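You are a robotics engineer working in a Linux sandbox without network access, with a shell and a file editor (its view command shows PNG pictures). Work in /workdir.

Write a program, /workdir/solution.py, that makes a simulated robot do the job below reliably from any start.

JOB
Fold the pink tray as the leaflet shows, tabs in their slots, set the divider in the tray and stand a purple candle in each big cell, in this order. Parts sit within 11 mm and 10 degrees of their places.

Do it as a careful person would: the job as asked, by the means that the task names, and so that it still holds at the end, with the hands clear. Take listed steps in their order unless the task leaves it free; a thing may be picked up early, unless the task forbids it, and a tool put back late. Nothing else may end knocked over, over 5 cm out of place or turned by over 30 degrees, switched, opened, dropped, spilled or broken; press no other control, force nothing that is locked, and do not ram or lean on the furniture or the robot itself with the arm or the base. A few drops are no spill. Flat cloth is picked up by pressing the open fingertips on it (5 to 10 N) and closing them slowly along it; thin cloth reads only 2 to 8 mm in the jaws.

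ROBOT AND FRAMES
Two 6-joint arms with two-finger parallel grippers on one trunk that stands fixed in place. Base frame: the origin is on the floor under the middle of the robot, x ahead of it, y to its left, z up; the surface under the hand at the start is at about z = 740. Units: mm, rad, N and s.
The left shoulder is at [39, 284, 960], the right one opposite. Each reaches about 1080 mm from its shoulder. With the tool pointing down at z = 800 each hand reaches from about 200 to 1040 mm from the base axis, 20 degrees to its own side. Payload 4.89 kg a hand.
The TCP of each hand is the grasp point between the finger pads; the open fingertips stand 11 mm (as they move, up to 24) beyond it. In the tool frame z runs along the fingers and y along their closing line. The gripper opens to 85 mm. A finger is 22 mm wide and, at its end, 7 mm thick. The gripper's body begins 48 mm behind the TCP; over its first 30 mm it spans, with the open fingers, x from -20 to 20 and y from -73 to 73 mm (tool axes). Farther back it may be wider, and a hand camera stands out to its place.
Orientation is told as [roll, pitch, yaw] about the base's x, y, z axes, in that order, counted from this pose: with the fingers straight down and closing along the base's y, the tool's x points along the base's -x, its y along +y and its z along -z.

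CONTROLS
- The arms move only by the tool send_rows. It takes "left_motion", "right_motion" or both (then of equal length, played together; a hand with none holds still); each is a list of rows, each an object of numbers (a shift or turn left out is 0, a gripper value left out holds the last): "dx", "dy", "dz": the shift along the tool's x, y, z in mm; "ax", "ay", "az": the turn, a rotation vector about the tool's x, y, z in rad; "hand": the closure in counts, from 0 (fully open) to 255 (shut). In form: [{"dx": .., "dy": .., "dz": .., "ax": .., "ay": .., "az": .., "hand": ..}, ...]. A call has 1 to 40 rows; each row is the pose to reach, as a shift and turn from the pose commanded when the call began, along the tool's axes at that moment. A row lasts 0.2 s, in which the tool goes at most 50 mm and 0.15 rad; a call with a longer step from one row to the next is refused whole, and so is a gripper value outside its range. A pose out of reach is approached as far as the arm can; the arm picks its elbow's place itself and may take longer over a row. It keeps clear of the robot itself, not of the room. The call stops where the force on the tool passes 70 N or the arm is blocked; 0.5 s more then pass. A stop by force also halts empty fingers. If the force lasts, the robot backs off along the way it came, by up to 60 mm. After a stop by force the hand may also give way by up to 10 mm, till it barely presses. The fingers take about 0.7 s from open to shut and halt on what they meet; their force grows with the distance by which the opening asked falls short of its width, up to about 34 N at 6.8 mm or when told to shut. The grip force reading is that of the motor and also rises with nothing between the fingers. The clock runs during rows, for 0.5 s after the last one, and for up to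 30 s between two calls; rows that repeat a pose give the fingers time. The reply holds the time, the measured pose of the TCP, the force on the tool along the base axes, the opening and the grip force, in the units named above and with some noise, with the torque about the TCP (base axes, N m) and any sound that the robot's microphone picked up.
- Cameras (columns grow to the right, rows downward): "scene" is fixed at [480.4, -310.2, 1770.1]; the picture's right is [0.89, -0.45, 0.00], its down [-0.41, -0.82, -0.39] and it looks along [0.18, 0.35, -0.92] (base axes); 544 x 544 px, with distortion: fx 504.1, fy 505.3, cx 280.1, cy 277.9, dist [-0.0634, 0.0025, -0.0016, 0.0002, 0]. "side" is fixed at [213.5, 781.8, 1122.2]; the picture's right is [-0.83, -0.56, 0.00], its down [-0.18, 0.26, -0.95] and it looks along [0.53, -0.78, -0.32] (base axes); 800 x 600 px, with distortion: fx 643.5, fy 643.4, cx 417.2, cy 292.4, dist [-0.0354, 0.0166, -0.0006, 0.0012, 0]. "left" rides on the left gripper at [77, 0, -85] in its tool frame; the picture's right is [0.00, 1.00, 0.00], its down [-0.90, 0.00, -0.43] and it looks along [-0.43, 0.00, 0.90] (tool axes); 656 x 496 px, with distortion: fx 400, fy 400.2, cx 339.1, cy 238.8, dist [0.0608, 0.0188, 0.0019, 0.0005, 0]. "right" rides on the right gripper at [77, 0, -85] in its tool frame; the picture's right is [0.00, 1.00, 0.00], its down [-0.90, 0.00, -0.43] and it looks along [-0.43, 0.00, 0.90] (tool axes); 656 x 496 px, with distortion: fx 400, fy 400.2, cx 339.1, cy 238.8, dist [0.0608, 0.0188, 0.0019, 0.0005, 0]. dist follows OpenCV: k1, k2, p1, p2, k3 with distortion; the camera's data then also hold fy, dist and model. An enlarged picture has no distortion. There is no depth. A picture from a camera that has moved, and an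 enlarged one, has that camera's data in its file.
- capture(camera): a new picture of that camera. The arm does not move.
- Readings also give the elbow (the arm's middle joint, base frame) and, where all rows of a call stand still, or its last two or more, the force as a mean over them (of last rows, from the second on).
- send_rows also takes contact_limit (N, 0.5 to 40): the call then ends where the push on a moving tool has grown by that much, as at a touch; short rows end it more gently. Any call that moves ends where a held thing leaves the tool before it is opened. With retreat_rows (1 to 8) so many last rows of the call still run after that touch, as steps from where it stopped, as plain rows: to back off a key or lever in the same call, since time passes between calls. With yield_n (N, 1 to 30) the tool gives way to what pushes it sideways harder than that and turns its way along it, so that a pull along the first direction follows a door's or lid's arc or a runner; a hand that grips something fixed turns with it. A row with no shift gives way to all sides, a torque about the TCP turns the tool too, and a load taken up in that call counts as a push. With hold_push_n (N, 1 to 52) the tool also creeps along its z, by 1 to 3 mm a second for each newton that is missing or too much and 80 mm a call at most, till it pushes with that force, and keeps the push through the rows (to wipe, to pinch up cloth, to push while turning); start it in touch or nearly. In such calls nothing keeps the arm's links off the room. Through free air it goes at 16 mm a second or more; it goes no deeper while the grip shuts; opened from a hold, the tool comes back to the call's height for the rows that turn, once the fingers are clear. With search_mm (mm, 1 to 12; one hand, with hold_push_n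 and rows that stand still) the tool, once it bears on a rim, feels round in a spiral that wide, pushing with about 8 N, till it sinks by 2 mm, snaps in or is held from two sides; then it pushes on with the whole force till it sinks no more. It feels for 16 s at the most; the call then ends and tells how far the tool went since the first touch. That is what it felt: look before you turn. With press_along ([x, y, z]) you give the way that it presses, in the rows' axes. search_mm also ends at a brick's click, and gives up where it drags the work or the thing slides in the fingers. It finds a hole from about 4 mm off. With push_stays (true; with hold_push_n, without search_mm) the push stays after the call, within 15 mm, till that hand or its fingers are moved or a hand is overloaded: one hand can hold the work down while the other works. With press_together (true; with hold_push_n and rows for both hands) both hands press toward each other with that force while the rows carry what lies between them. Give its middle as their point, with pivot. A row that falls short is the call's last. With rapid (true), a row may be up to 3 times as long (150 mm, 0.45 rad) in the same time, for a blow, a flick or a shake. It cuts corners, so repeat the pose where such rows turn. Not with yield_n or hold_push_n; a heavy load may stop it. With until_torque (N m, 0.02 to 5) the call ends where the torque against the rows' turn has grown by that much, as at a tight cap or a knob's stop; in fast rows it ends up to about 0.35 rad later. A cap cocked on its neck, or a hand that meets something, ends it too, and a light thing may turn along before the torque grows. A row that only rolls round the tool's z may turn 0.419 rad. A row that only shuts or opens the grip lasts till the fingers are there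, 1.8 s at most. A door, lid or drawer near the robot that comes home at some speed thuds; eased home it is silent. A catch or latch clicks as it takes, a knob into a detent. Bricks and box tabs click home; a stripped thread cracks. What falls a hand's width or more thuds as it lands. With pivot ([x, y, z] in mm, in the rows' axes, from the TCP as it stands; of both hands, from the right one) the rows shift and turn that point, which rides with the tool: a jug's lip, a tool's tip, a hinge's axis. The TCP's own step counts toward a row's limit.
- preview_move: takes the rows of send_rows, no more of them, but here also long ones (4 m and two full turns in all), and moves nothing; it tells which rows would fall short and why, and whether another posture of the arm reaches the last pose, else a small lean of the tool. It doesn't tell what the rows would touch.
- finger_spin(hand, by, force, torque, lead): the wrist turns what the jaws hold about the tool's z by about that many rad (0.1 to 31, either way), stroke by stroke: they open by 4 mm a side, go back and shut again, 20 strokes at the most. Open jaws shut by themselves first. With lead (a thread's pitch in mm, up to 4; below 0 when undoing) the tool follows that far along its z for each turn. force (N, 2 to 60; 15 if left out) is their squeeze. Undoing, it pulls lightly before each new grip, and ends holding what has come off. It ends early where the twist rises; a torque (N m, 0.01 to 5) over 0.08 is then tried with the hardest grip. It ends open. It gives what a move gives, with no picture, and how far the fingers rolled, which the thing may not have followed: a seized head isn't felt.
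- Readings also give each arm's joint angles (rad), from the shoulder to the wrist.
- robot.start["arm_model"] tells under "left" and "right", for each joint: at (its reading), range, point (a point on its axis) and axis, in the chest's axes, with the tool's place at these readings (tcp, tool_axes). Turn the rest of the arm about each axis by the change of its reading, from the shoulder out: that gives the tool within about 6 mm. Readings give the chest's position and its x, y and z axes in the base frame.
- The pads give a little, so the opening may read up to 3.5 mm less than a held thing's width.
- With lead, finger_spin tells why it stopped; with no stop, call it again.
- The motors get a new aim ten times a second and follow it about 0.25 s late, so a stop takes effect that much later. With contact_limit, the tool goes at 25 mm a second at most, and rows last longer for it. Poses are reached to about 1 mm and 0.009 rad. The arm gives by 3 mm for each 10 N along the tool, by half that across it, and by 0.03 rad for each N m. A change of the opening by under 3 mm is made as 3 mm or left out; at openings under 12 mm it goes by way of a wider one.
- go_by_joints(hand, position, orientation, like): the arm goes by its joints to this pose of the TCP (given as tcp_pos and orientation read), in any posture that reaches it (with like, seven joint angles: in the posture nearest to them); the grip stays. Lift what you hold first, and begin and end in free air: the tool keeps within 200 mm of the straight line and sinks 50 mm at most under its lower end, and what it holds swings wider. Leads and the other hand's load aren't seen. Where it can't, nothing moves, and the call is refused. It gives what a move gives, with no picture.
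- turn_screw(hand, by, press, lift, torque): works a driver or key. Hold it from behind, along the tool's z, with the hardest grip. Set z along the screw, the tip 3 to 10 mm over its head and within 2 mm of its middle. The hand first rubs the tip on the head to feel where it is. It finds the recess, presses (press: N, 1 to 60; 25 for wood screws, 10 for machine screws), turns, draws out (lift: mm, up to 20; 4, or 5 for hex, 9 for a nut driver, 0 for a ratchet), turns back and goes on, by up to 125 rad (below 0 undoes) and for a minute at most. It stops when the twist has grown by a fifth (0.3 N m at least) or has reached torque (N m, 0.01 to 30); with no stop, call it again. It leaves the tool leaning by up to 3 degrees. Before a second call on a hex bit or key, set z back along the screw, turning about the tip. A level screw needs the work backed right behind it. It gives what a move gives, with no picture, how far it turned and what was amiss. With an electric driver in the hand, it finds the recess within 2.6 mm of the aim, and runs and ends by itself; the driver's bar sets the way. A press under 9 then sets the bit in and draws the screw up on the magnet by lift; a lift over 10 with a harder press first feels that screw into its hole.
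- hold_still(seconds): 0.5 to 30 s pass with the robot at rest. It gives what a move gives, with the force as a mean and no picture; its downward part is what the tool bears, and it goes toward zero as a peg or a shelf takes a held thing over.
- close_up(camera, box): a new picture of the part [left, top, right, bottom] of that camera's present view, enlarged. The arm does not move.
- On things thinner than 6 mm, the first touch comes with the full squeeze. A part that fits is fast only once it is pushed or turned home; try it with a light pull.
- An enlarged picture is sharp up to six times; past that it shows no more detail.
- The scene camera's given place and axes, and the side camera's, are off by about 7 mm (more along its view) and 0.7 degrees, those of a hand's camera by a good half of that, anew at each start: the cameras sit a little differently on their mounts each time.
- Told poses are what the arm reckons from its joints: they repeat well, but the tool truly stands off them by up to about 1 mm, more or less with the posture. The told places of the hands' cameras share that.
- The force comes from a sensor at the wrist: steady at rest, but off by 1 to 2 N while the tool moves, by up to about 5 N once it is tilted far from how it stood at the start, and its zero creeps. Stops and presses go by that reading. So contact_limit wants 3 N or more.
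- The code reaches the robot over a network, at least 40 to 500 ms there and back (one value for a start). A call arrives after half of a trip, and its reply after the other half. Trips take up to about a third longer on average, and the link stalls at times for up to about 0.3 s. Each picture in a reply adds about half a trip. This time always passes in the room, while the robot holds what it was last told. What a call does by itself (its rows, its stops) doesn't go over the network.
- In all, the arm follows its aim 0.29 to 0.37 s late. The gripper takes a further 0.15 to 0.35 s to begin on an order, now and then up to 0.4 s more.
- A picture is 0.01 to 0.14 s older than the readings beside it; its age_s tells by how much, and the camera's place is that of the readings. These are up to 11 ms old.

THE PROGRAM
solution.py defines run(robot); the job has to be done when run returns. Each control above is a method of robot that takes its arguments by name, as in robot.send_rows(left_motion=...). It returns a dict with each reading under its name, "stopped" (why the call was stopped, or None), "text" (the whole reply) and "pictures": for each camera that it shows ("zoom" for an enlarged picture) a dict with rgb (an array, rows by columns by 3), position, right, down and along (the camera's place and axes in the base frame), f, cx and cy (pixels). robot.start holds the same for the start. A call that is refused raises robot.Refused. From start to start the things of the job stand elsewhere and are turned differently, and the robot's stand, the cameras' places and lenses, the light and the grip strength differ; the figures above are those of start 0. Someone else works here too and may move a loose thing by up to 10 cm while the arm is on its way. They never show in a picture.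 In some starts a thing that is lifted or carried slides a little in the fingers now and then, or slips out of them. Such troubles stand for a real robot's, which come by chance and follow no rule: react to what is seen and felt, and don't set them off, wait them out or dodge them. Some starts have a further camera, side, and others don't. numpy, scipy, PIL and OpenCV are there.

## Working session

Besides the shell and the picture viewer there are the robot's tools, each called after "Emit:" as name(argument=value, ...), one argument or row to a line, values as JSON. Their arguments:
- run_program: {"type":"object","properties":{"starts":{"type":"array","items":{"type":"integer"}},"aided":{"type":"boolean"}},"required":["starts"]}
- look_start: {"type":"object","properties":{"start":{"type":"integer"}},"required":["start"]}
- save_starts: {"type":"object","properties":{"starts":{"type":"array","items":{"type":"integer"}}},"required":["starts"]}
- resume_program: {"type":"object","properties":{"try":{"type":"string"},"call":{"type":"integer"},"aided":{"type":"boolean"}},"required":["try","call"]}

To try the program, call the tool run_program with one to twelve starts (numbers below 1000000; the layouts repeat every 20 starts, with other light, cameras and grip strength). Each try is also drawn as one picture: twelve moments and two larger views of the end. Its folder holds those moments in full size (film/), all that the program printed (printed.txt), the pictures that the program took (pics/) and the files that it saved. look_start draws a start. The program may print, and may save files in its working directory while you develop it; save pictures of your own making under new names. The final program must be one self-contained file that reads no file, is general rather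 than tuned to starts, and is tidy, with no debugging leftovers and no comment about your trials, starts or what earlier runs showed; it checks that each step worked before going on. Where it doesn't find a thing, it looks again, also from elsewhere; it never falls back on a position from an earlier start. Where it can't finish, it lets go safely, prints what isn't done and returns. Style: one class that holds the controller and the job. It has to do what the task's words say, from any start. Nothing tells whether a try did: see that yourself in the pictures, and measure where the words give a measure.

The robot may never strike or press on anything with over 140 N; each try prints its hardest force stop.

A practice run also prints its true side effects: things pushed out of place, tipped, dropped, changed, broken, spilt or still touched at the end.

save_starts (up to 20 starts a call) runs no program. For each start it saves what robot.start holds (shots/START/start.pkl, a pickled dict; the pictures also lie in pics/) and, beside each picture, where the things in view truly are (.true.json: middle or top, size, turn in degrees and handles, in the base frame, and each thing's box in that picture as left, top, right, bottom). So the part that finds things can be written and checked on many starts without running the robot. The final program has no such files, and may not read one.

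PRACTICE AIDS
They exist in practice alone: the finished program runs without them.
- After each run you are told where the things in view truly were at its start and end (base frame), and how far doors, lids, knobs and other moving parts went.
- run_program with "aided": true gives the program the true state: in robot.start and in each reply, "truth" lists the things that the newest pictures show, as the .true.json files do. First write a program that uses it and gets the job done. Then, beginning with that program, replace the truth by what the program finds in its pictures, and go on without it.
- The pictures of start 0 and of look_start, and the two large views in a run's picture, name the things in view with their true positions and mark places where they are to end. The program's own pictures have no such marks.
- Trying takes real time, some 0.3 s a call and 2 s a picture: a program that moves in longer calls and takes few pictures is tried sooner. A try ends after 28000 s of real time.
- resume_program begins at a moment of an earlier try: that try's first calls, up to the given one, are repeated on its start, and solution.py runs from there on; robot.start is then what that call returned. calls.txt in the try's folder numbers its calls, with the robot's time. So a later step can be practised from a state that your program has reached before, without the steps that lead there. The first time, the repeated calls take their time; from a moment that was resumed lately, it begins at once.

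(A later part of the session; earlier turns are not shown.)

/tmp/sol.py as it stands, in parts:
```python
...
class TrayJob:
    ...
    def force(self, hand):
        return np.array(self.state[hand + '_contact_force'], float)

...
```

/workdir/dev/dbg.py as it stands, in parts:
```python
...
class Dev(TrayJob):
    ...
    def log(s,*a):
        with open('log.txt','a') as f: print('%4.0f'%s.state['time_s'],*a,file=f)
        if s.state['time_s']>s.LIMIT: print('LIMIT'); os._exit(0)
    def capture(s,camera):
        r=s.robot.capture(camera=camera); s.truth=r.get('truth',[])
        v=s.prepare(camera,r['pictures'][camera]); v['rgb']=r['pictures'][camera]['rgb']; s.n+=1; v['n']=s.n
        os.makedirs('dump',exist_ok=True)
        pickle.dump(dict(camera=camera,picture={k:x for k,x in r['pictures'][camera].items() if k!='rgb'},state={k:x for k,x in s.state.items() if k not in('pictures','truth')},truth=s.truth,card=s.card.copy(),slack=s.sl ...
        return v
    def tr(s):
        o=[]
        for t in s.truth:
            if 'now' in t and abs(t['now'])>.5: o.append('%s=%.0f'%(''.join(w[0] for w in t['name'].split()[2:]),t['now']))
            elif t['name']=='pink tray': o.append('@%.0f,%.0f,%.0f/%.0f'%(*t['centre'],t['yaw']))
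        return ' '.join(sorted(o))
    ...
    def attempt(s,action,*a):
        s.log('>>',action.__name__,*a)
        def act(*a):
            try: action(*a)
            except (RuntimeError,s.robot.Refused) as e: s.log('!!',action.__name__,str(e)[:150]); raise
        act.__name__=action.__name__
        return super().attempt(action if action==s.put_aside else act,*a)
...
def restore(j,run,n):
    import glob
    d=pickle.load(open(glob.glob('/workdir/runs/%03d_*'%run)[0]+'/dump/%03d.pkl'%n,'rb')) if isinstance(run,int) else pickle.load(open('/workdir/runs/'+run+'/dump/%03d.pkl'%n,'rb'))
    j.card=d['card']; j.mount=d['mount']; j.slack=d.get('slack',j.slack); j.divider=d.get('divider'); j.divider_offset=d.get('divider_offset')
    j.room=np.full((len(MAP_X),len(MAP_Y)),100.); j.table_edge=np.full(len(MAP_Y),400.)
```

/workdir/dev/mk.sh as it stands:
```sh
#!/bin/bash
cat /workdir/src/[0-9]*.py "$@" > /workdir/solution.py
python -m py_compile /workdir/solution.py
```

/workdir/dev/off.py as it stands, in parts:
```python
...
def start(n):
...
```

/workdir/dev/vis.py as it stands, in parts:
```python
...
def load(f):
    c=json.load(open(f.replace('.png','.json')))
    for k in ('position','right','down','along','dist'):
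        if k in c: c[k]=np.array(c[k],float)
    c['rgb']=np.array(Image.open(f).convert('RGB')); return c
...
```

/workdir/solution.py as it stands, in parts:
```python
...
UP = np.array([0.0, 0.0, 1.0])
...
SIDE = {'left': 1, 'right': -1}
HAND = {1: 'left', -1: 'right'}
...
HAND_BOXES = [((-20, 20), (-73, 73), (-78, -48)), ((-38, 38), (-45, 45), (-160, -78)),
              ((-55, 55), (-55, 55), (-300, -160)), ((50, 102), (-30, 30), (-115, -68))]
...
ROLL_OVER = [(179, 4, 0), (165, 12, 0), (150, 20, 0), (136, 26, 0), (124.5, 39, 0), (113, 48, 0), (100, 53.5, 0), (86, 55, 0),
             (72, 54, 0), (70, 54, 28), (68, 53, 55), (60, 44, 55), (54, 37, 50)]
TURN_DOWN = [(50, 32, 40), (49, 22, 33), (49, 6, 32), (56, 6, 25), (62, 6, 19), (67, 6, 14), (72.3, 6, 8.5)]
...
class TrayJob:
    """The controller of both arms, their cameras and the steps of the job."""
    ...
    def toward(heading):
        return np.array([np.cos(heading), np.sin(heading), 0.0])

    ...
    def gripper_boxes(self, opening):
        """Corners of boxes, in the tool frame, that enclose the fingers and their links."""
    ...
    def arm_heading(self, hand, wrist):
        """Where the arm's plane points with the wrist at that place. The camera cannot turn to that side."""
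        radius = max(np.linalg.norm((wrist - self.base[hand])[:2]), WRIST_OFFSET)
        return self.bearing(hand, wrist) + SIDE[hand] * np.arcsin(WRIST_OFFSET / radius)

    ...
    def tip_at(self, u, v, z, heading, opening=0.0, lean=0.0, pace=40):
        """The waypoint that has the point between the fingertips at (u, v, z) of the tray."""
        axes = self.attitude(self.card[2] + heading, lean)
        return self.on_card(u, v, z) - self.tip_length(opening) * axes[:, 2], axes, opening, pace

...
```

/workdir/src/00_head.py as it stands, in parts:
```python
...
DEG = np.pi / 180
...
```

View /workdir/runs/041_start0/film.png

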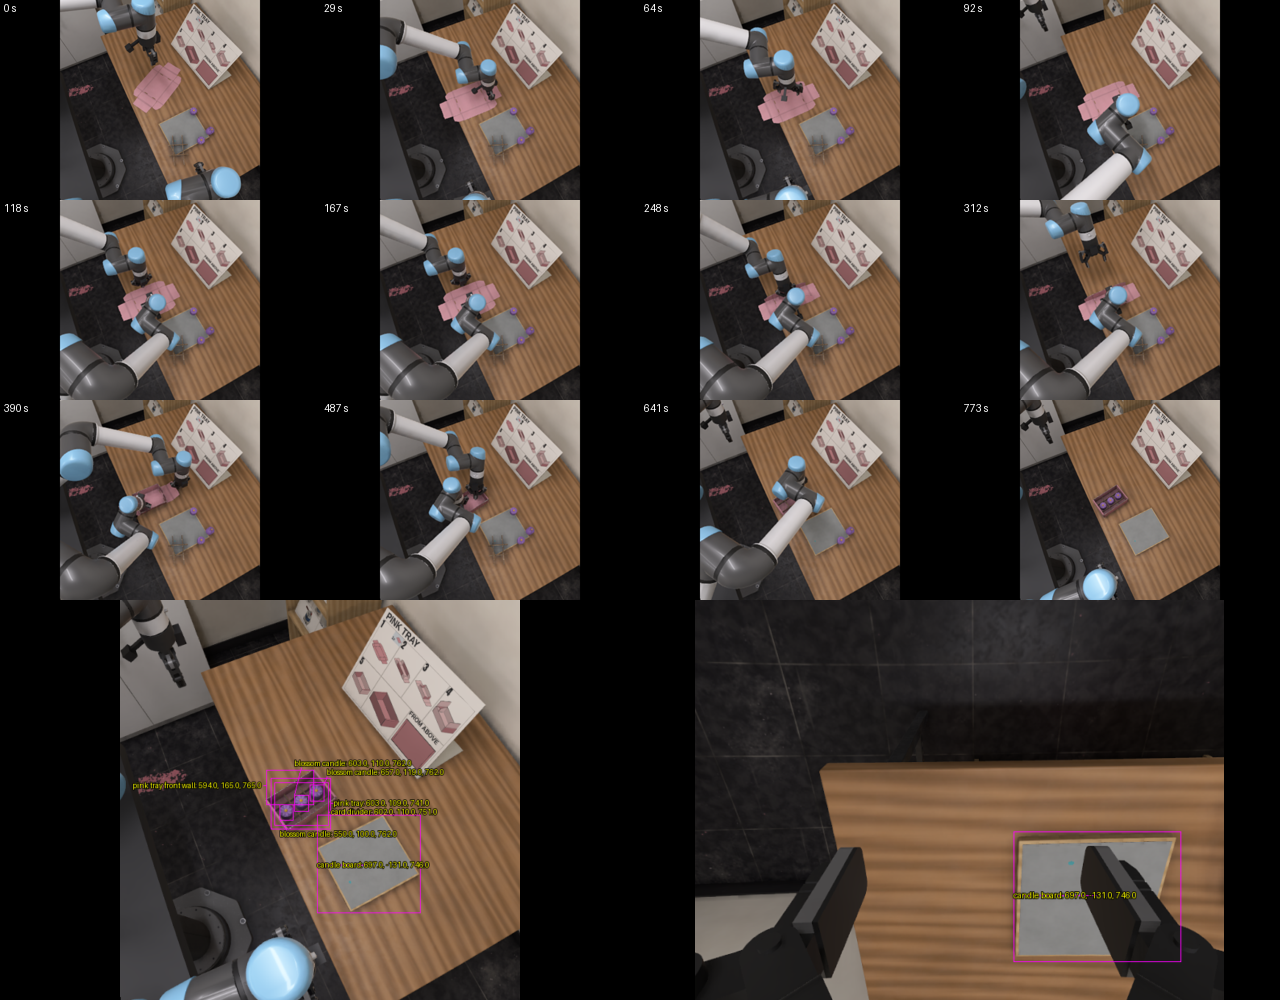

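View /workdir/runs/041_start14/film.png

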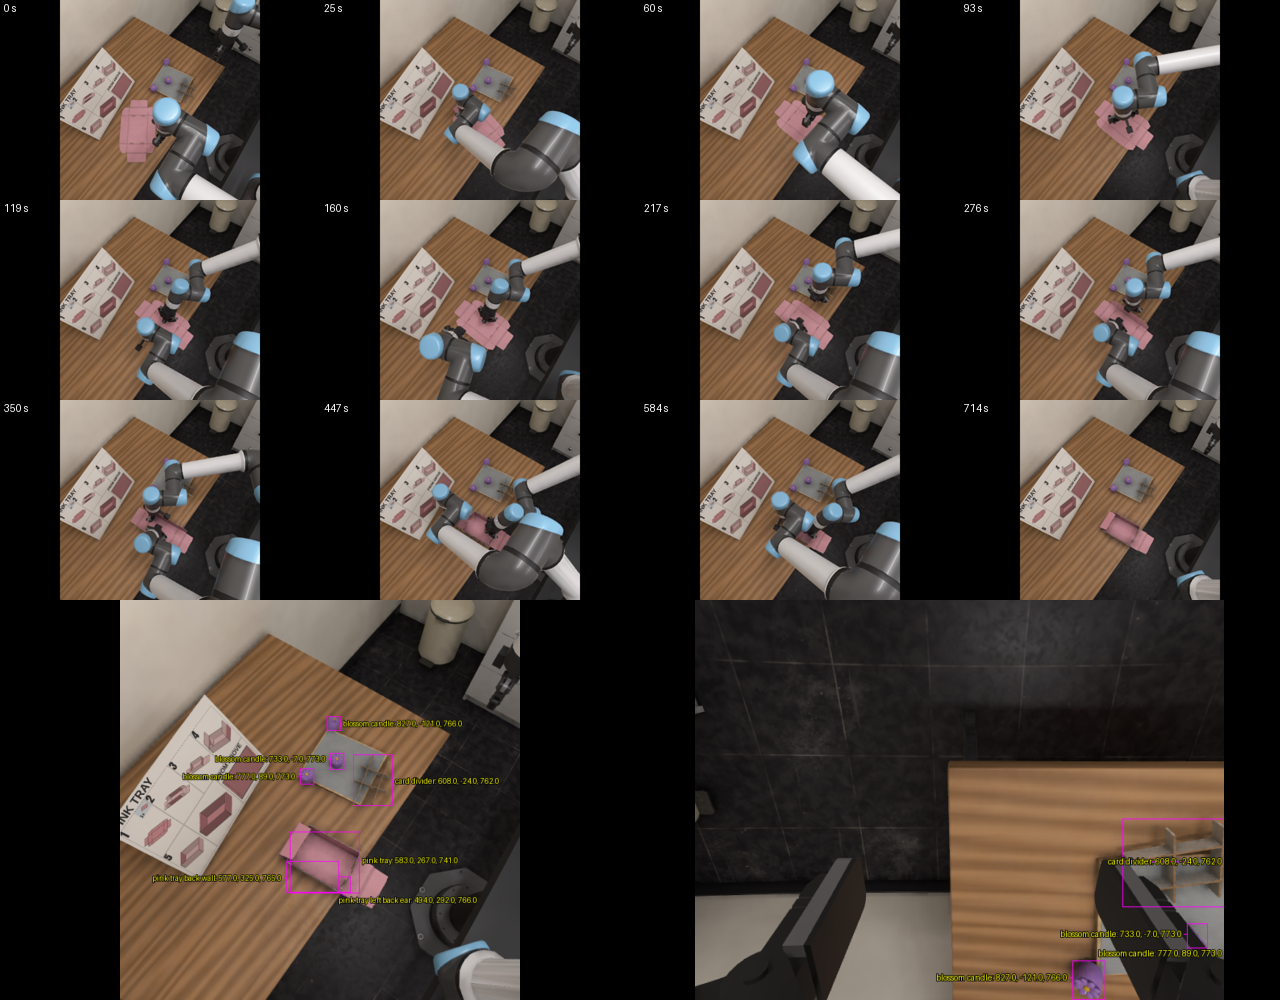

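```bash
cd /workdir; ls runs/041_start14 runs/041_start14/film; awk '$2>=300 && $2<=335 || 1' runs/041_start14/calls.txt | sed -n '105,135p' | cut -c1-200; for s in 0 4 2 19 13; do echo --- $s; grep -v 'no reach' runs/041_start$s/log.txt | sed -n '/raise_wall/,/put_in_divider/p' | cut -c1-190 | grep -v '>>'; done
```

```text
runs/041_start14:
calls.txt
dump
film
film.png
log.txt
pics
printed.txt
solution.py

runs/041_start14/film:
00_0s.png
01_25s.png
02_60s.png
03_93s.png
04_119s.png
05_160s.png
06_217s.png
07_276s.png
08_350s.png
09_447s.png
10_584s.png
11_714s.png
105 255.8 s capture
106 258.1 s send_rows
107 261.2 s send_rows
108 263.4 s send_rows
109 263.6 s capture
110 265.9 s send_rows
111 268.5 s send_rows
112 270.7 s send_rows
113 273.9 s send_rows
114 276.2 s send_rows
115 280.1 s send_rows
116 295.7 s hold_still
117 299.0 s send_rows
118 301.1 s send_rows
119 302.1 s send_rows
120 304.8 s send_rows
121 305.0 s capture
122 305.3 s capture
123 307.7 s send_rows
124 310.8 s send_rows
125 313.0 s send_rows
126 313.2 s capture
127 322.3 s send_rows
128 323.5 s send_rows
129 325.4 s send_rows
130 327.3 s send_rows
131 331.1 s send_rows
132 331.3 s capture
133 331.6 s capture
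134 335.1 s send_rows
135 338.2 s send_rows
--- 0
 146 card lr [598. 120.] -1.0  sh0.62 @597,120,741/179 fw=5
 146 card lr [598. 120.] -1.0  sh0.63 @597,120,741/179 fw=5
 146 insp [598. 120.] -1.0  sh0.63 @597,120,741/179 fw=5 clk 0
 197 insp [599.1 119.8] -0.8 86 0 0 0 0 0 0 0 0 0 sh0.82 @598,120,741/179 fw=84 lfe=-1 rfe=-1 clk 0
 258 insp [600.  120.7] -1.0 86 85 0 0 0 0 0 0 0 0 sh0.84 @599,121,741/179 bw=82 fw=84 lbe=-1 lfe=-1 rbe=-1 rfe=-1 clk 0
 309 insp [601.1 121.3] -0.7 86 83 0 0 86 83 0 0 0 0 sh0.77 @600,121,741/179 bw=79 fw=84 lbe=86 lfe=-1 rbe=85 rfe=-1 clk 0
 358 insp [601.7 121.3] -0.2 83 82 82 85 86 85 0 0 0 0 sh0.82 @601,121,741/180 bw=79 fw=80 lbe=86 lfe=83 rbe=84 rfe=86 clk 0
 417 STOP ['right'] a pose was out of reach
 440 insp [600.4 107.8] 9.4 89 88 82 90 86 87 88 0 89 0 sh0.82 @602,108,741/-171 bw=87 fw=87 lbe=90 lfe=90 liw=92 low=89 lwt=87 rbe=84 rfe=86 clk 2
 517 insp [603.7 109.3] 9.8 91 91 91 90 91 87 91 91 91 90 sh0.82 @603,109,741/-170 bw=89 fw=89 lbe=90 lfe=90 liw=92 lwt=87 rbe=90 rfe=90 riw=85 rwt=96 clk 2
--- 4
 132 insp [569.2 230.6] -0.4  sh0.71 @569,232,741/0 bw=4 rwt=1 clk 0
 180 insp [569.6 230.7] -0.3 87 0 0 0 0 0 0 0 0 0 sh0.87 @570,231,741/0 bw=84 lbe=-1 rbe=-1 clk 0
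 228 insp [570.6 231.8] -0.3 87 86 0 0 0 0 0 0 0 0 sh0.82 @571,232,741/0 bw=84 fw=82 lbe=-1 lfe=-1 rbe=-1 rfe=-1 clk 0
 274 insp [571.6 232.2] -0.5 87 82 0 0 82 82 0 0 0 0 sh0.85 @571,233,741/0 bw=83 fw=78 lbe=-1 lfe=85 rbe=-1 rfe=82 clk 0
 321 insp [572.3 232. ] -0.9 84 83 86 82 82 82 0 0 0 0 sh0.83 @572,232,741/-1 bw=80 fw=78 lbe=84 lfe=85 rbe=86 rfe=82 clk 0
 372 STOP ['right'] a pose was out of reach
 393 insp [570.5 227.5] 2.8 90 90 86 86 82 85 89 0 88 0 sh0.88 @572,228,741/3 bw=87 fw=87 lbe=84 lfe=85 low=1 rbe=90 rfe=90 riw=88 row=89 rwt=91 clk 2
 464 insp [572.3 229.9] 3.6 91 91 91 86 91 85 91 91 91 90 sh0.92 @573,231,741/4 bw=89 fw=89 lbe=90 lfe=90 liw=87 lwt=94 rbe=90 rfe=90 riw=89 rwt=90 clk 2
--- 2
 132 insp [602.6  67.3] -1.6 85 0 0 0 0 0 0 0 0 0 sh0.88 @602,68,741/178 fw=84 lfe=-1 rfe=-1 clk 0
 179 insp [603.7  67.8] -1.9 86 84 0 0 0 0 0 0 0 0 sh0.78 @603,68,741/178 bw=83 fw=84 lbe=-1 lfe=-1 rbe=-1 rfe=-1 clk 0
 225 insp [604.6  67.9] -1.9 85 82 0 0 86 82 0 0 0 0 sh0.83 @604,69,741/178 bw=79 fw=84 lbe=86 lfe=-1 rbe=84 rfe=-1 clk 0
 271 insp [605.5  67.5] -1.9 84 80 81 82 86 83 0 0 0 0 sh0.79 @605,68,741/178 bw=79 fw=80 lbe=86 lfe=82 rbe=84 rfe=84 clk 0
 323 STOP ['right'] a pose was out of reach
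 345 insp [606.2  62.3] 1.2 88 89 78 86 86 85 89 0 89 0 sh0.80 @607,64,741/-179 bw=87 fw=87 lbe=90 lfe=90 liw=83 low=89 lwt=97 rbe=84 rfe=84 clk 2
 422 insp [606.1  79.4] 12.9 91 91 91 86 91 82 91 90 91 90 sh0.84 @605,80,741/-167 bw=89 fw=89 lfe=90 liw=84 low=89 lwt=95 rbe=90 rfe=90 riw=84 row=89 rwt=95 clk 2
--- 19
 180 insp [574.2 227.2] -1.5 85 0 0 0 0 0 0 0 0 0 sh0.87 @574,227,741/179 fw=83 lfe=-1 rfe=-1 clk 0
 235 insp [575.  228.1] -1.6 86 87 0 0 0 0 0 0 0 0 sh0.89 @575,228,741/179 bw=83 fw=83 lbe=-1 lfe=-1 rbe=-1 rfe=-1 clk 0
 245 card r [575.7 228. ] -1.5 85 87 0 0 0 0 0 0 0 0 sh0.51 @575,228,741/179 bw=83 fw=82 lbe=-1 lfe=-1 rbe=-1 rfe=-1
 289 insp [575.9 228.7] -1.9 86 85 0 0 83 84 0 0 0 0 sh0.87 @576,228,741/178 bw=80 fw=82 lbe=82 lfe=-1 rbe=87 rfe=-1 clk 0
 342 insp [576.8 228.8] -1.5 83 83 82 84 83 85 0 0 0 0 sh0.87 @576,228,741/179 bw=80 fw=79 lbe=82 lfe=83 rbe=87 rfe=86 clk 0
 402 STOP ['right'] a pose was out of reach
 428 insp [576.1 224.9] 1.1 90 91 79 89 83 87 89 0 89 0 sh0.85 @578,225,741/-179 bw=87 fw=87 lbe=90 lfe=90 liw=85 low=89 lwt=94 rbe=86 rfe=85 clk 2
 514 insp [576.3 244.1] 13.7 91 91 91 89 91 87 91 91 91 90 sh0.90 @576,244,741/-166 bw=89 fw=89 lbe=90 lfe=90 liw=86 low=89 lwt=94 rbe=90 rfe=90 riw=88 rwt=92 clk 2
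--- 13
 181 insp [574.7 172.5] -1.1 85 0 0 0 0 0 0 0 0 0 sh0.75 @576,172,741/-2 bw=82 lbe=-1 rbe=-1 clk 0
 233 insp [575.3 173.3] -1.4 85 87 0 0 0 0 0 0 0 0 sh0.75 @577,173,741/-2 bw=82 fw=83 lbe=-1 lfe=-1 rbe=-1 rfe=-1 clk 0
 280 insp [576.5 173.9] -1.9 85 83 0 0 85 82 0 0 0 0 sh0.79 @578,174,741/-2 bw=82 fw=79 lbe=-1 lfe=84 rbe=-1 rfe=84 clk 0
 328 insp [577.  174.5] -1.6 84 83 83 83 84 83 0 0 0 0 sh0.74 @578,174,741/-2 bw=79 fw=79 lbe=85 lfe=84 rbe=84 rfe=84 clk 0
 383 STOP ['right'] a pose was out of reach
 405 insp [576.8 173.2] -0.4 90 90 77 87 84 85 89 0 89 0 sh0.84 @579,173,741/-1 bw=87 fw=87 lbe=85 lfe=84 rbe=90 rfe=90 riw=87 row=89 rwt=92 clk 2
 477 insp [578.4 175.8] 0.8 91 91 91 87 91 85 91 91 91 90 sh0.89 @579,175,741/1 bw=89 fw=89 lbe=90 lfe=90 liw=86 low=90 lwt=95 rbe=90 rfe=90 riw=88 rwt=92 clk 2
```

```bash
cd /workdir; python - <<'E'
from PIL import Image
fs=['08_350s','09_447s','10_584s']
ims=[Image.open(f'runs/041_start14/film/{f}.png') for f in fs]
print(ims[0].size)
W=sum(i.width for i in ims)
o=Image.new('RGB',(W,ims[0].height)); x=0
for i in ims: o.paste(i,(x,0)); x+=i.width
o.save('/tmp/a.png')
E
python - <<'E'
import pickle,numpy as np
np.set_printoptions(precision=2,suppress=True,linewidth=170)
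for s in (14,4,19,0,13,2):
    d=pickle.load(open(f'/workdir/shots/{s}/start.pkl','rb'))
    print(s,d['chest position'],np.array(d['chest axes']).ravel(),d['arm_model']['left']['point'][0],d['arm_model']['right']['point'][0])
print(d['arm_model']['right'])
E
```

```text
(640, 400)
14 [-0.0, -0.1, 960.1] [ 1. -0.  0.  0.  1.  0.  0.  0.  1.] [60.0, 420.0, 0.0] [60.0, -420.0, 0.0]
4 [0.2, -0.1, 960.1] [1. 0. 0. 0. 1. 0. 0. 0. 1.] [60.0, 420.0, 0.0] [60.0, -420.0, 0.0]
19 [0.0, 0.1, 960.1] [ 1. -0.  0.  0.  1.  0.  0.  0.  1.] [60.0, 420.0, 0.0] [60.0, -420.0, 0.0]
0 [0.2, 0.1, 960.1] [1. 0. 0. 0. 1. 0. 0. 0. 1.] [60.0, 420.0, 0.0] [60.0, -420.0, 0.0]
13 [0.1, 0.1, 960.1] [ 1. -0.  0.  0.  1.  0.  0.  0.  1.] [60.0, 420.0, 0.0] [60.0, -420.0, 0.0]
2 [-0.0, 0.0, 959.9] [ 1. -0.  0.  0.  1.  0.  0.  0.  1.] [60.0, 420.0, 0.0] [60.0, -420.0, 0.0]
{'at': [-0.01553, 0.14067, 0.0, 1.72299, 1.86419, 1.57027, -0.01484], 'range': [[-2.96706, 2.96706], [-1.65806, 1.95477], [0.0, 0.0], [0.03491, 2.86234], [-1.15192, 4.76475], [-2.96706, 2.96706], [-3.05433, 3.05433]], 'point': [[60.0, -420.0, 0.0], [62.1, -282.0, 0.0], [62.1, -282.0, 0.0], [119.7, -413.9, 420.8], [495.0, -419.8, 307.6], [496.9, -292.8, 307.6], [597.0, -294.3, 207.6]], 'axis': [[0.0, 0.0, 1.0], [0.0155, 0.9999, 0.0], [0.0, 0.0, 0.0], [0.0155, 0.9999, 0.0], [-0.0155, -0.9999, 0.0], [-0.9999, 0.0155, -0.0005], [0.0005, 0.0005, -1.0]], 'slides': [False, False, False, False, False, False, False], 'tcp': [597.0, -294.2, 65.6], 'tool_axes': [[-1.0, 0.0008, -0.0005], [0.0008, 1.0, 0.0005], [0.0005, 0.0005, -1.0]]}
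```

View /tmp/a.png

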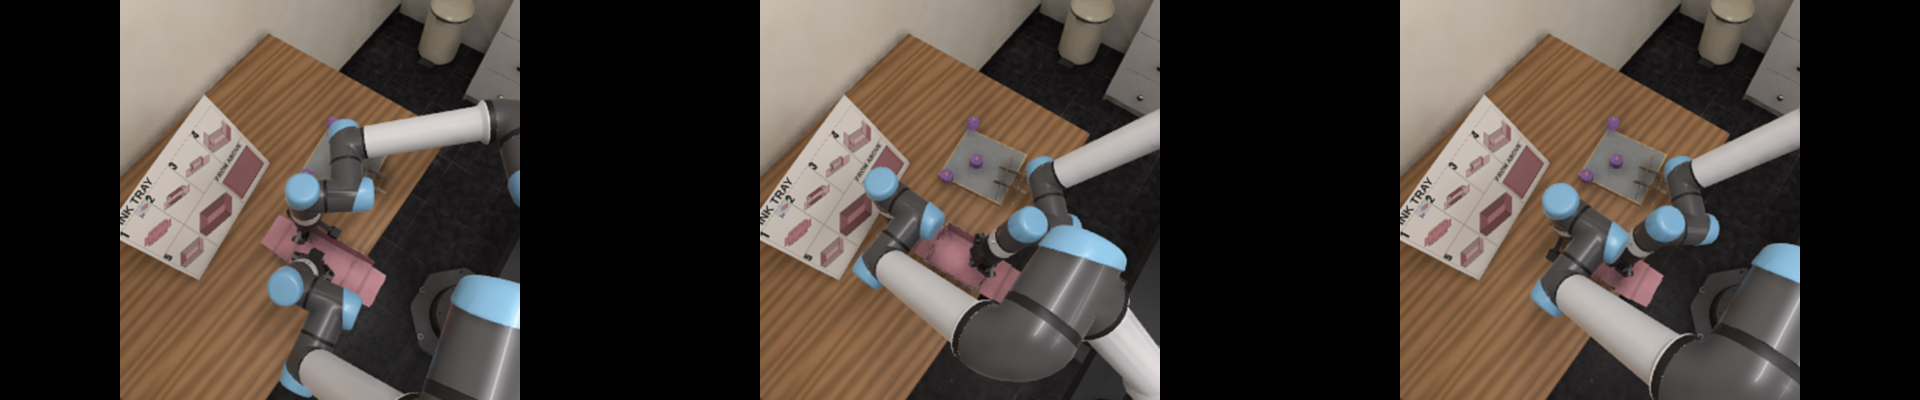

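```bash
cd /workdir; python - <<'E'
import pickle,glob
for f in sorted(glob.glob('runs/041_start14/dump/*.pkl')):
    d=pickle.load(open(f,'rb'))
    if 290<d['state']['time_s']<345 or 425<d['state']['time_s']<490: print(f[-7:],d['state']['time_s'],d['camera'],d['state']['left_tcp_pos'],d['state']['left_contact_force'],d['state']['right_tcp_pos'],d['state']['right_contact_force'])
E
sed -n '136,175p' runs/041_start14/calls.txt | tr '\n' ';'
cat > /tmp/x.py <<'E'
def run(robot):
    j=Dev(robot); restore(j,'041_start14',33)
    j.card[3:5]=86*DEG
    for cam in ('right','left'):
        j.capture(cam); j.log(cam,j.tr())
    robot.capture(camera='scene')
    j.log(j.state['text'])
E
dev/mk.sh dev/dbg.py /tmp/x.py
```

```text
029.pkl 304.8 left [605.0, 375.6, 954.1] [-0.5, -1.4, -0.8] [599.3, 89.8, 953.8] [0.0, 0.8, 0.9]
030.pkl 304.8 right [605.0, 375.6, 954.1] [-0.5, -1.4, -0.8] [599.3, 89.8, 953.8] [0.0, 0.8, 0.9]
031.pkl 313.0 right [605.0, 251.4, 767.7] [-9.2, -1.7, 30.4] [598.8, 89.4, 954.5] [-0.3, 0.7, 1.0]
032.pkl 331.1 left [607.2, 376.0, 953.2] [-0.4, -0.5, -0.7] [599.9, 89.4, 953.2] [0.6, 1.2, 1.2]
033.pkl 331.1 right [607.2, 376.0, 953.2] [-0.4, -0.5, -0.7] [599.9, 89.4, 953.2] [0.6, 1.2, 1.2]
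034.pkl 340.5 right [588.8, 283.7, 767.5] [-7.5, -3.0, 32.1] [599.1, 89.5, 953.9] [0.2, 1.1, 1.1]
038.pkl 430.2 left [579.0, 408.0, 954.0] [-1.4, -1.0, -0.1] [606.2, 124.2, 953.1] [-0.4, 0.9, 0.5]
039.pkl 430.2 right [579.0, 408.0, 954.0] [-1.4, -1.0, -0.1] [606.2, 124.2, 953.1] [-0.4, 0.9, 0.5]
040.pkl 439.1 left [578.0, 407.5, 954.7] [-1.0, -0.7, -0.6] [551.7, 254.6, 767.5] [-4.9, -3.9, 23.4]
041.pkl 484.3 left [580.1, 407.6, 954.7] [-0.5, -0.7, -0.3] [605.9, 123.5, 954.0] [-0.2, 1.2, 0.5]
042.pkl 484.3 right [580.1, 407.6, 954.7] [-0.5, -0.7, -0.3] [605.9, 123.5, 954.0] [-0.2, 1.2, 0.5]
136 340.5 s send_rows;137 340.7 s capture;138 350.2 s send_rows;139 353.6 s send_rows;140 355.7 s send_rows;141 358.4 s send_rows;142 367.3 s send_rows;143 368.3 s send_rows;144 370.4 s send_rows;145 373.0 s send_rows;146 375.0 s send_rows;147 376.1 s send_rows;148 379.9 s send_rows;149 380.1 s capture;150 380.4 s capture;151 383.7 s send_rows;152 386.8 s send_rows;153 389.1 s send_rows;154 389.2 s capture;155 398.3 s send_rows;156 400.9 s send_rows;157 401.9 s send_rows;158 404.0 s send_rows;159 406.6 s send_rows;160 415.5 s send_rows;161 416.6 s send_rows;162 418.7 s send_rows;163 422.3 s send_rows;164 423.4 s send_rows;165 425.4 s send_rows;166 430.2 s send_rows;167 430.3 s capture;168 430.6 s capture;169 433.8 s send_rows;170 436.9 s send_rows;171 439.1 s send_rows;172 439.3 s capture;173 444.0 s send_rows;174 446.7 s send_rows;175 449.0 s send_rows;
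```

Emit:
resume_program(
  try="041_start14",
  call=127,
  aided=true,
)

```text
start 14: the program ran to its end; ended at 323 s after 3 calls; force stops 0; side effects: market tray is still touched; market tray front is still touched; market tray right front ear is still touched; market tray does not stay where it was left; picture: runs/042_start14/film.png
truly, at the start (base frame, mm): pink tray middle [702.0, 345.0, 741.0], turned -54.0 degrees; card divider middle [608.0, -24.0, 762.0], turned -76.0 degrees; blossom candle middle [777.0, 89.0, 773.0], turned 27.0 degrees; blossom candle middle [733.0, -7.0, 773.0], turned 120.0 degrees; blossom candle middle [827.0, -121.0, 766.0], turned 22.0 degrees; pink tray left front ear middle [575.0, 385.0, 741.0], turned to -0.0 degrees (shut 90.0, open 0.0); pink tray front wall middle [638.0, 298.0, 741.0], turned to -0.0 degrees (shut 90.0, open 0.0); pink tray left outer wall middle [637.0, 433.0, 741.0], turned to 0.0 degrees (shut 90.0, open 0.0); pink tray left wall top middle [622.0, 454.0, 741.0], turned to -0.0 degrees (shut 90.0, open 0.0); pink tray left inner wall middle [607.0, 474.0, 741.0], turned to -0.0 degrees (shut 90.0, open 0.0); pink tray right front ear middle [703.0, 212.0, 741.0], turned to -0.0 degrees (shut 90.0, open 0.0); candle board middle [714.0, -18.0, 746.0], turned -82.0 degrees; pink tray left back ear middle [701.0, 478.0, 741.0], turned to 0.0 degrees (shut 90.0, open 0.0); pink tray right outer wall middle [767.0, 257.0, 741.0], turned to 0.0 degrees (shut 90.0, open 0.0); pink tray back wall middle [766.0, 392.0, 741.0], turned to -0.0 degrees (shut 90.0, open 0.0); pink tray right wall top middle [782.0, 236.0, 741.0], turned to -0.0 degrees (shut 90.0, open 0.0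)
truly, at the end (base frame, mm): pink tray middle [601.0, 235.0, 745.0], turned -2.0 degrees; card divider middle [608.0, -24.0, 762.0], turned -76.0 degrees; blossom candle middle [777.0, 89.0, 773.0], turned 27.0 degrees; blossom candle middle [733.0, -7.0, 773.0], turned 120.0 degrees; blossom candle middle [827.0, -121.0, 766.0], turned 22.0 degrees; pink tray right front ear middle [705.0, 196.0, 764.0], turned to 26.1 degrees (shut 90.0, open 0.0); pink tray back wall middle [602.0, 295.0, 768.0], turned to 82.5 degrees (shut 90.0, open 0.0); pink tray front wall middle [599.0, 190.0, 766.0], turned to 116.6 degrees (shut 90.0, open 0.0); pink tray right outer wall middle [710.0, 232.0, 745.0], turned to -11.9 degrees (shut 90.0, open 0.0); pink tray right wall top middle [736.0, 232.0, 741.0], turned to 10.2 degrees (shut 90.0, open 0.0); pink tray right inner wall middle [761.0, 231.0, 741.0], turned to -0.0 degrees (shut 90.0, open 0.0); pink tray right back ear middle [710.0, 292.0, 771.0], turned to -1.1 degrees (shut 90.0, open 0.0); pink tray left outer wall middle [492.0, 239.0, 741.0], turned to 2.1 degrees (shut 90.0, open 0.0); pink tray left back ear middle [495.0, 298.0, 762.0], turned to -1.0 degrees (shut 90.0, open 0.0); pink tray left front ear middle [492.0, 192.0, 760.0], turned to -2.2 degrees (shut 90.0, open 0.0); pink tray left wall top middle [466.0, 239.0, 741.0], turned to 0.0 degrees (shut 90.0, open 0.0)
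truly, parts that move: pink tray left front ear turns from 90 (shut) to 0 (open) degrees: -0 at the start, -6 to -0 on the way, -2.2 at the end; pink tray front wall turns from 90 (shut) to 0 (open) degrees: -0 at the start, -0 to 140.3 on the way, 116.6 at the end; pink tray left outer wall turns from 90 (shut) to 0 (open) degrees: 0 at the start, 0 to 2.1 on the way, 2.1 at the end; pink tray left wall top turns from 90 (shut) to 0 (open) degrees: -0 at the start, -0 to -0 on the way, 0 at the end; pink tray left inner wall turns from 90 (shut) to 0 (open) degrees: -0 at the start, -0 to -0 on the way, 0 at the end; pink tray right front ear turns from 90 (shut) to 0 (open) degrees: -0 at the start, -6 to 26.8 on the way, 26.1 at the end; pink tray left back ear turns from 90 (shut) to 0 (open) degrees: 0 at the start, -2.9 to 0 on the way, -1 at the end; pink tray right outer wall turns from 90 (shut) to 0 (open) degrees: 0 at the start, -12.2 to 0 on the way, -11.9 at the end
```

```bash
cd /workdir; cat dev/rv.py | head -40; cat > dev/arms.py <<'E'
import sys,pickle,itertools,numpy as np
sys.path.insert(0,'/workdir')
import importlib, solution as S
from solution import *
from scipy.spatial import cKDTree
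class R: start=pickle.load(open('/workdir/shots/0/start.pkl','rb'))
j=TrayJob(R)
def line(a,b,r,name,n=12): return [(a+(b-a)*t,r,name) for t in np.linspace(0,1,n)]
def spheres(hand,wp):
    p,A,op,_=wp; z=A[:,2]; W=p-242*z; h=j.arm_heading(hand,W); fwd=j.toward(h); across=j.toward(h+np.pi/2); inside=-SIDE[hand]*across
    link=np.cross(z,across); link/=np.linalg.norm(link); P2=W-100*link; P1=P2-127*inside; B=j.base[hand]
    d=P1-B; x,zz=d@fwd,d[2]; L=np.hypot(x,zz); c=(425**2+L*L-392**2)/(2*425*L); a=np.arctan2(zz,x)+np.arccos(min(c,1))
    E=B+425*(np.cos(a)*fwd+np.sin(a)*UP)+6*inside
    s=line(W-20*z,W+100*z,40,'w3')+line(W+100*z,W+130*z,38,'gbase',3)+line(P2-20*link,W,40,'w2')+line(P1-20*inside,P2,40,'w1')+line(E,P1,40,'fore',25)+line(E,E+140*inside,58,'elbow')+line(E+132*inside,B+138*inside,52,'upper',25)
    t=np.linspace(0,1,5)
    def box(c,name):
        c=np.array(c,float); pts=np.concatenate([(c[:,None]*k+c[None]*(1-k)).reshape(-1,3) for k in (0,.25,.5)]); return [(p+A@q,0,name) for q in np.unique(pts.round(1),axis=0)]
    for b in j.gripper_boxes(op): s+=box(b,'finger')
    s+=box(list(itertools.product((-20,20),(-min(73,op/2+45),min(73,op/2+45)),(-78,-48))),'body')+box(list(itertools.product(*HAND_BOXES[1])),'body2')+box(list(itertools.product(*HAND_BOXES[3])),'cam')
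    return np.array([a for a,_,_ in s]),np.array([a for _,a,_ in s]),[a for _,_,a in s],L
from scipy.spatial.distance import cdist
def gap(l,r):
    a,ra,na,La=spheres('left',l); b,rb,nb,Lb=spheres('right',r)
    D=cdist(a,b)-ra[:,None]-rb[None]; i,k=np.unravel_index(D.argmin(),D.shape); return D[i,k],na[i],nb[k],max(La,Lb)
def holdwp(side,u=0,v=0,heading=None,lean=25*DEG):
    heading=side*np.pi/2 if heading is None else heading
    return j.tip_at(u,v,2+11*np.sin(lean),heading,lean=lean)
def both(hand,wp,o): return gap(wp,o) if hand=='left' else gap(o,wp)
def worst(hand,wps,o): return min(both(hand,w,o) for w in wps)
def endpath(end,heading=None):
    heading=end*np.pi/2 if heading is None else heading
    return [j.tip_at(end*(u+7+op/2),0,z,heading,op) for u,z,op in ROLL_OVER[6:]+TURN_DOWN]
if __name__=='__main__':
  for pose in [(592,266,5.5),(572,232,-1),(577,229,-1.5),(601,121,0),(605,67,-2),(600,315,0),(560,315,0),(560,60,0),(620,180,10),(620,180,-10)]:
    j.card[:3]=pose[0],pose[1],pose[2]*DEG; o=[]
    for end in (1,-1):
        g=worst(HAND[end],endpath(end),holdwp(-end,u=-end*35,heading=end*np.pi/2+135*DEG)); o.append('end%d %.0f %s/%s L%.0f'%(end,*g))
        lean=40*DEG; pr=j.tip_at(end*82,-end*(40-11*np.cos(lean)),40+11*np.sin(lean),-end*np.pi/2,lean=lean)
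        o.append('press %.0f %s/%s L%.0f'%both(HAND[end],endpath(end)[-1],pr))
    for side in (1,-1):
        h=holdwp(-side,v=-side*8)
        g=worst(HAND[side],[j.tip_at(e*u,side*(v+op/2),15,np.pi,op) for e in (1,-1) for u,v,op in ((66,17,40),(95,31,40),(66,40,17))],h); o.append('ear%d %.0f %s/%s L%.0f'%(side,*g))
        c,s=np.cos(143*DEG),np.sin(143*DEG); lean=15*DEG
        g=both(HAND[side],j.tip_at(0,side*(56+32*c+s+11*np.cos(lean)),1+32*s-c-11*np.sin(lean),side*np.pi/2,lean=lean),h); o.append('wall %.0f %s/%s'%g[:3])
    print(pose,' | '.join(o))
E
python dev/arms.py
```

```text
import sys; sys.path.insert(0,'/workdir/dev')
from off import *
def views(run):
    """all dumped views of a run: list of (job-with-state, view, dump)"""
    d=glob.glob('/workdir/runs/%s*'%run)[0]; out=[]
    pics=[f for f in sorted(glob.glob(d+'/pics/*.png')) if not f.split('/')[-1].startswith('000')]
    J=[(f,json.load(open(f.replace('.png','.json')))) for f in pics]
    st=pickle.load(open('/workdir/shots/0/start.pkl','rb'))
    for f in sorted(glob.glob(d+'/dump/*.pkl')):
        D=pickle.load(open(f,'rb'))
        m=[p for p,c in J if np.allclose(c['position'],D['picture']['position'],atol=1e-6) and np.allclose(c['along'],D['picture']['along'],atol=1e-9)]
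        D['png']=m[0]; J=[x for x in J if x[0]!=m[0]]
        out.append(D)
    return out
def job(D):
    st=pickle.load(open('/workdir/shots/0/start.pkl','rb')); j=TrayJob(types.SimpleNamespace(start=st))
    j.card=D['card'].copy(); j.mount={k:m.copy() for k,m in D['mount'].items()}; return j
def view(j,D):
    j.state=dict(j.state,**D['state']); p=dict(D['picture'],rgb=np.array(Image.open(D['png']).convert('RGB')))
    v=j.prepare(D['camera'],p); v['rgb']=p['rgb']; return v
(592, 266, 5.5) end1 27 body/body2 L629 | press 4 finger/finger L695 | end-1 27 w2/w3 L711 | press 4 finger/finger L704 | ear1 2 body/body L676 | wall 28 finger/finger | ear-1 2 body/body L687 | wall 28 finger/finger
(572, 232, -1) end1 27 body/body2 L594 | press 4 finger/finger L636 | end-1 24 w2/w3 L678 | press 4 finger/finger L672 | ear1 2 body/body L628 | wall 28 finger/finger | ear-1 2 body/body L651 | wall 28 finger/finger
(577, 229, -1.5) end1 27 body/body2 L595 | press 4 finger/finger L636 | end-1 24 w2/w3 L679 | press 4 finger/finger L673 | ear1 2 body/body L629 | wall 28 finger/finger | ear-1 2 body/body L735 | wall 28 finger/finger
(601, 121, 0) end1 27 body/body2 L573 | press 4 finger/finger L599 | end-1 27 body2/body L607 | press 4 finger/finger L598 | ear1 2 body/body L574 | wall 28 finger/finger | ear-1 2 body/body L582 | wall 28 finger/finger
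(605, 67, -2) end1 27 body/body2 L604 | press 4 finger/finger L612 | end-1 27 body2/body L611 | press 4 finger/finger L562 | ear1 2 body/body L541 | wall 28 finger/finger | ear-1 2 body/body L647 | wall 28 finger/finger
(600, 315, 0) end1 20 w2/w3 L679 | press 4 finger/finger L716 | end-1 17 w2/w3 L763 | press 4 finger/finger L757 | ear1 2 body/body L711 | wall 28 finger/finger | ear-1 2 body/body L735 | wall 28 finger/finger
(560, 315, 0) end1 20 w2/w3 L658 | press 4 finger/finger L686 | end-1 17 w2/w3 L742 | press 4 finger/finger L736 | ear1 2 body/body L685 | wall 28 finger/finger | ear-1 2 body/body L713 | wall 28 finger/finger
(560, 60, 0) end1 27 body/body2 L567 | press 4 finger/finger L575 | end-1 27 body2/body L567 | press 4 finger/finger L524 | ear1 2 body/body L541 | wall 28 finger/finger | ear-1 2 body/body L509 | wall 28 finger/finger
(620, 180, 10) end1 27 body/body2 L577 | press 4 finger/finger L683 | end-1 27 body2/body L656 | press 4 finger/finger L646 | ear1 2 body/body L644 | wall 28 finger/finger | ear-1 2 body/body L636 | wall 28 finger/finger
(620, 180, -10) end1 25 w2/w3 L590 | press 4 finger/finger L614 | end-1 21 w2/w3 L674 | press 4 finger/finger L669 | ear1 2 body/body L615 | wall 28 finger/finger | ear-1 2 body/body L645 | wall 28 finger/finger
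```

```bash
cd /workdir; cat > /tmp/x.py <<'E'
class D2(Dev):
    def go(s,hand,*w,rest=0):
        last=None
        for k,p in enumerate(w):
            if last is not None and np.allclose(last[0],p[0]) and last[2]==p[2]: continue
            last=p
            try: super().go(hand,p,rest=rest if k==len(w)-1 else 1)
            except RuntimeError:
                s.log(s.state['text']); s.robot.close_up(camera='scene',box=[140,140,420,420]); s.capture('left'); s.capture('right'); s.log(s.tr()); raise
            o=HAND[-SIDE[hand]]; s.log('      other',s.pose(o)[0]-s.aim[o][0],s.force(o))
            if s.state['time_s']>465 and np.linalg.norm(s.force(o))>38 : s.robot.close_up(camera='scene',box=[140,140,420,420])
def run(robot):
    j=D2(robot); restore(j,'041_start14',40); j.VERBOSE=True; j.LIMIT=560
    j.attempt(j.close_end,1)
E
dev/mk.sh dev/dbg.py /tmp/x.py
```

```text
(no output)
```

Emit:
resume_program(
  try="041_start14",
  call=168,
  aided=true,
)

```text
start 14: the program ran to its end; ended at 552 s after 67 calls; force stops 1, the hardest at 70 N; side effects: none; picture: runs/043_start14/film.png
truly, at the start (base frame, mm): pink tray middle [702.0, 345.0, 741.0], turned -54.0 degrees; card divider middle [608.0, -24.0, 762.0], turned -76.0 degrees; blossom candle middle [777.0, 89.0, 773.0], turned 27.0 degrees; blossom candle middle [733.0, -7.0, 773.0], turned 120.0 degrees; blossom candle middle [827.0, -121.0, 766.0], turned 22.0 degrees; pink tray left front ear middle [575.0, 385.0, 741.0], turned to -0.0 degrees (shut 90.0, open 0.0); pink tray front wall middle [638.0, 298.0, 741.0], turned to -0.0 degrees (shut 90.0, open 0.0); pink tray left outer wall middle [637.0, 433.0, 741.0], turned to 0.0 degrees (shut 90.0,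 open 0.0); pink tray left wall top middle [622.0, 454.0, 741.0], turned to -0.0 degrees (shut 90.0, open 0.0); pink tray left inner wall middle [607.0, 474.0, 741.0], turned to -0.0 degrees (shut 90.0, open 0.0); pink tray right front ear middle [703.0, 212.0, 741.0], turned to -0.0 degrees (shut 90.0, open 0.0); candle board middle [714.0, -18.0, 746.0], turned -82.0 degrees; pink tray left back ear middle [701.0, 478.0, 741.0], turned to 0.0 degrees (shut 90.0, open 0.0); pink tray right outer wall middle [767.0, 257.0, 741.0], turned to 0.0 degrees (shut 90.0, open 0.0); pink tray back wall middle [766.0, 392.0, 741.0], turned to -0.0 degrees (shut 90.0, open 0.0); pink tray right wall top middle [782.0, 236.0, 741.0], turned to -0.0 degrees (shut 90.0, open 0.0)
truly, at the end (base frame, mm): pink tray middle [594.0, 263.0, 741.0], turned 8.0 degrees; card divider middle [608.0, -24.0, 762.0], turned -76.0 degrees; blossom candle middle [777.0, 89.0, 773.0], turned 27.0 degrees; blossom candle middle [733.0, -7.0, 773.0], turned 120.0 degrees; blossom candle middle [827.0, -121.0, 766.0], turned 22.0 degrees; pink tray right inner wall middle [674.0, 274.0, 765.0], turned to 87.1 degrees (shut 90.0, open 0.0); pink tray right outer wall middle [679.0, 275.0, 765.0], turned to 89.4 degrees (shut 90.0, open 0.0); pink tray right wall top middle [677.0, 274.0, 788.0], turned to 92.0 degrees (shut 90.0, open 0.0); pink tray right front ear middle [681.0, 242.0, 764.0], turned to 89.5 degrees (shut 90.0, open 0.0); pink tray right back ear middle [672.0, 307.0, 764.0], turned to 89.5 degrees (shut 90.0, open 0.0); pink tray front wall middle [601.0, 206.0, 765.0], turned to 87.0 degrees (shut 90.0, open 0.0); pink tray back wall middle [586.0, 320.0, 765.0], turned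 to 86.9 degrees (shut 90.0, open 0.0); pink tray left front ear middle [514.0, 219.0, 764.0], turned to 86.5 degrees (shut 90.0, open 0.0); pink tray left back ear middle [504.0, 285.0, 764.0], turned to 84.7 degrees (shut 90.0, open 0.0); pink tray left outer wall middle [485.0, 249.0, 741.0], turned to -0.2 degrees (shut 90.0, open 0.0); candle board middle [714.0, -18.0, 746.0], turned -82.0 degrees
truly, parts that move: pink tray left front ear turns from 90 (shut) to 0 (open) degrees: -0 at the start, -2.2 to 157.9 on the way, 86.5 at the end; pink tray front wall turns from 90 (shut) to 0 (open) degrees: -0 at the start, -0 to 136.7 on the way, 87 at the end; pink tray left outer wall turns from 90 (shut) to 0 (open) degrees: 0 at the start, -0.2 to 2.1 on the way, -0.2 at the end; pink tray left wall top turns from 90 (shut) to 0 (open) degrees: -0 at the start, -0.1 to -0 on the way, -0.1 at the end; pink tray left inner wall turns from 90 (shut) to 0 (open) degrees: -0 at the start, -0 to -0 on the way, -0 at the end; pink tray right front ear turns from 90 (shut) to 0 (open) degrees: -0 at the start, -0 to 153.4 on the way, 89.5 at the end; pink tray left back ear turns from 90 (shut) to 0 (open) degrees: 0 at the start, -1 to 154.6 on the way, 84.7 at the end; pink tray right outer wall turns from 90 (shut) to 0 (open) degrees: 0 at the start, -12.2 to 91.8 on the way, 89.4 at the end
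```

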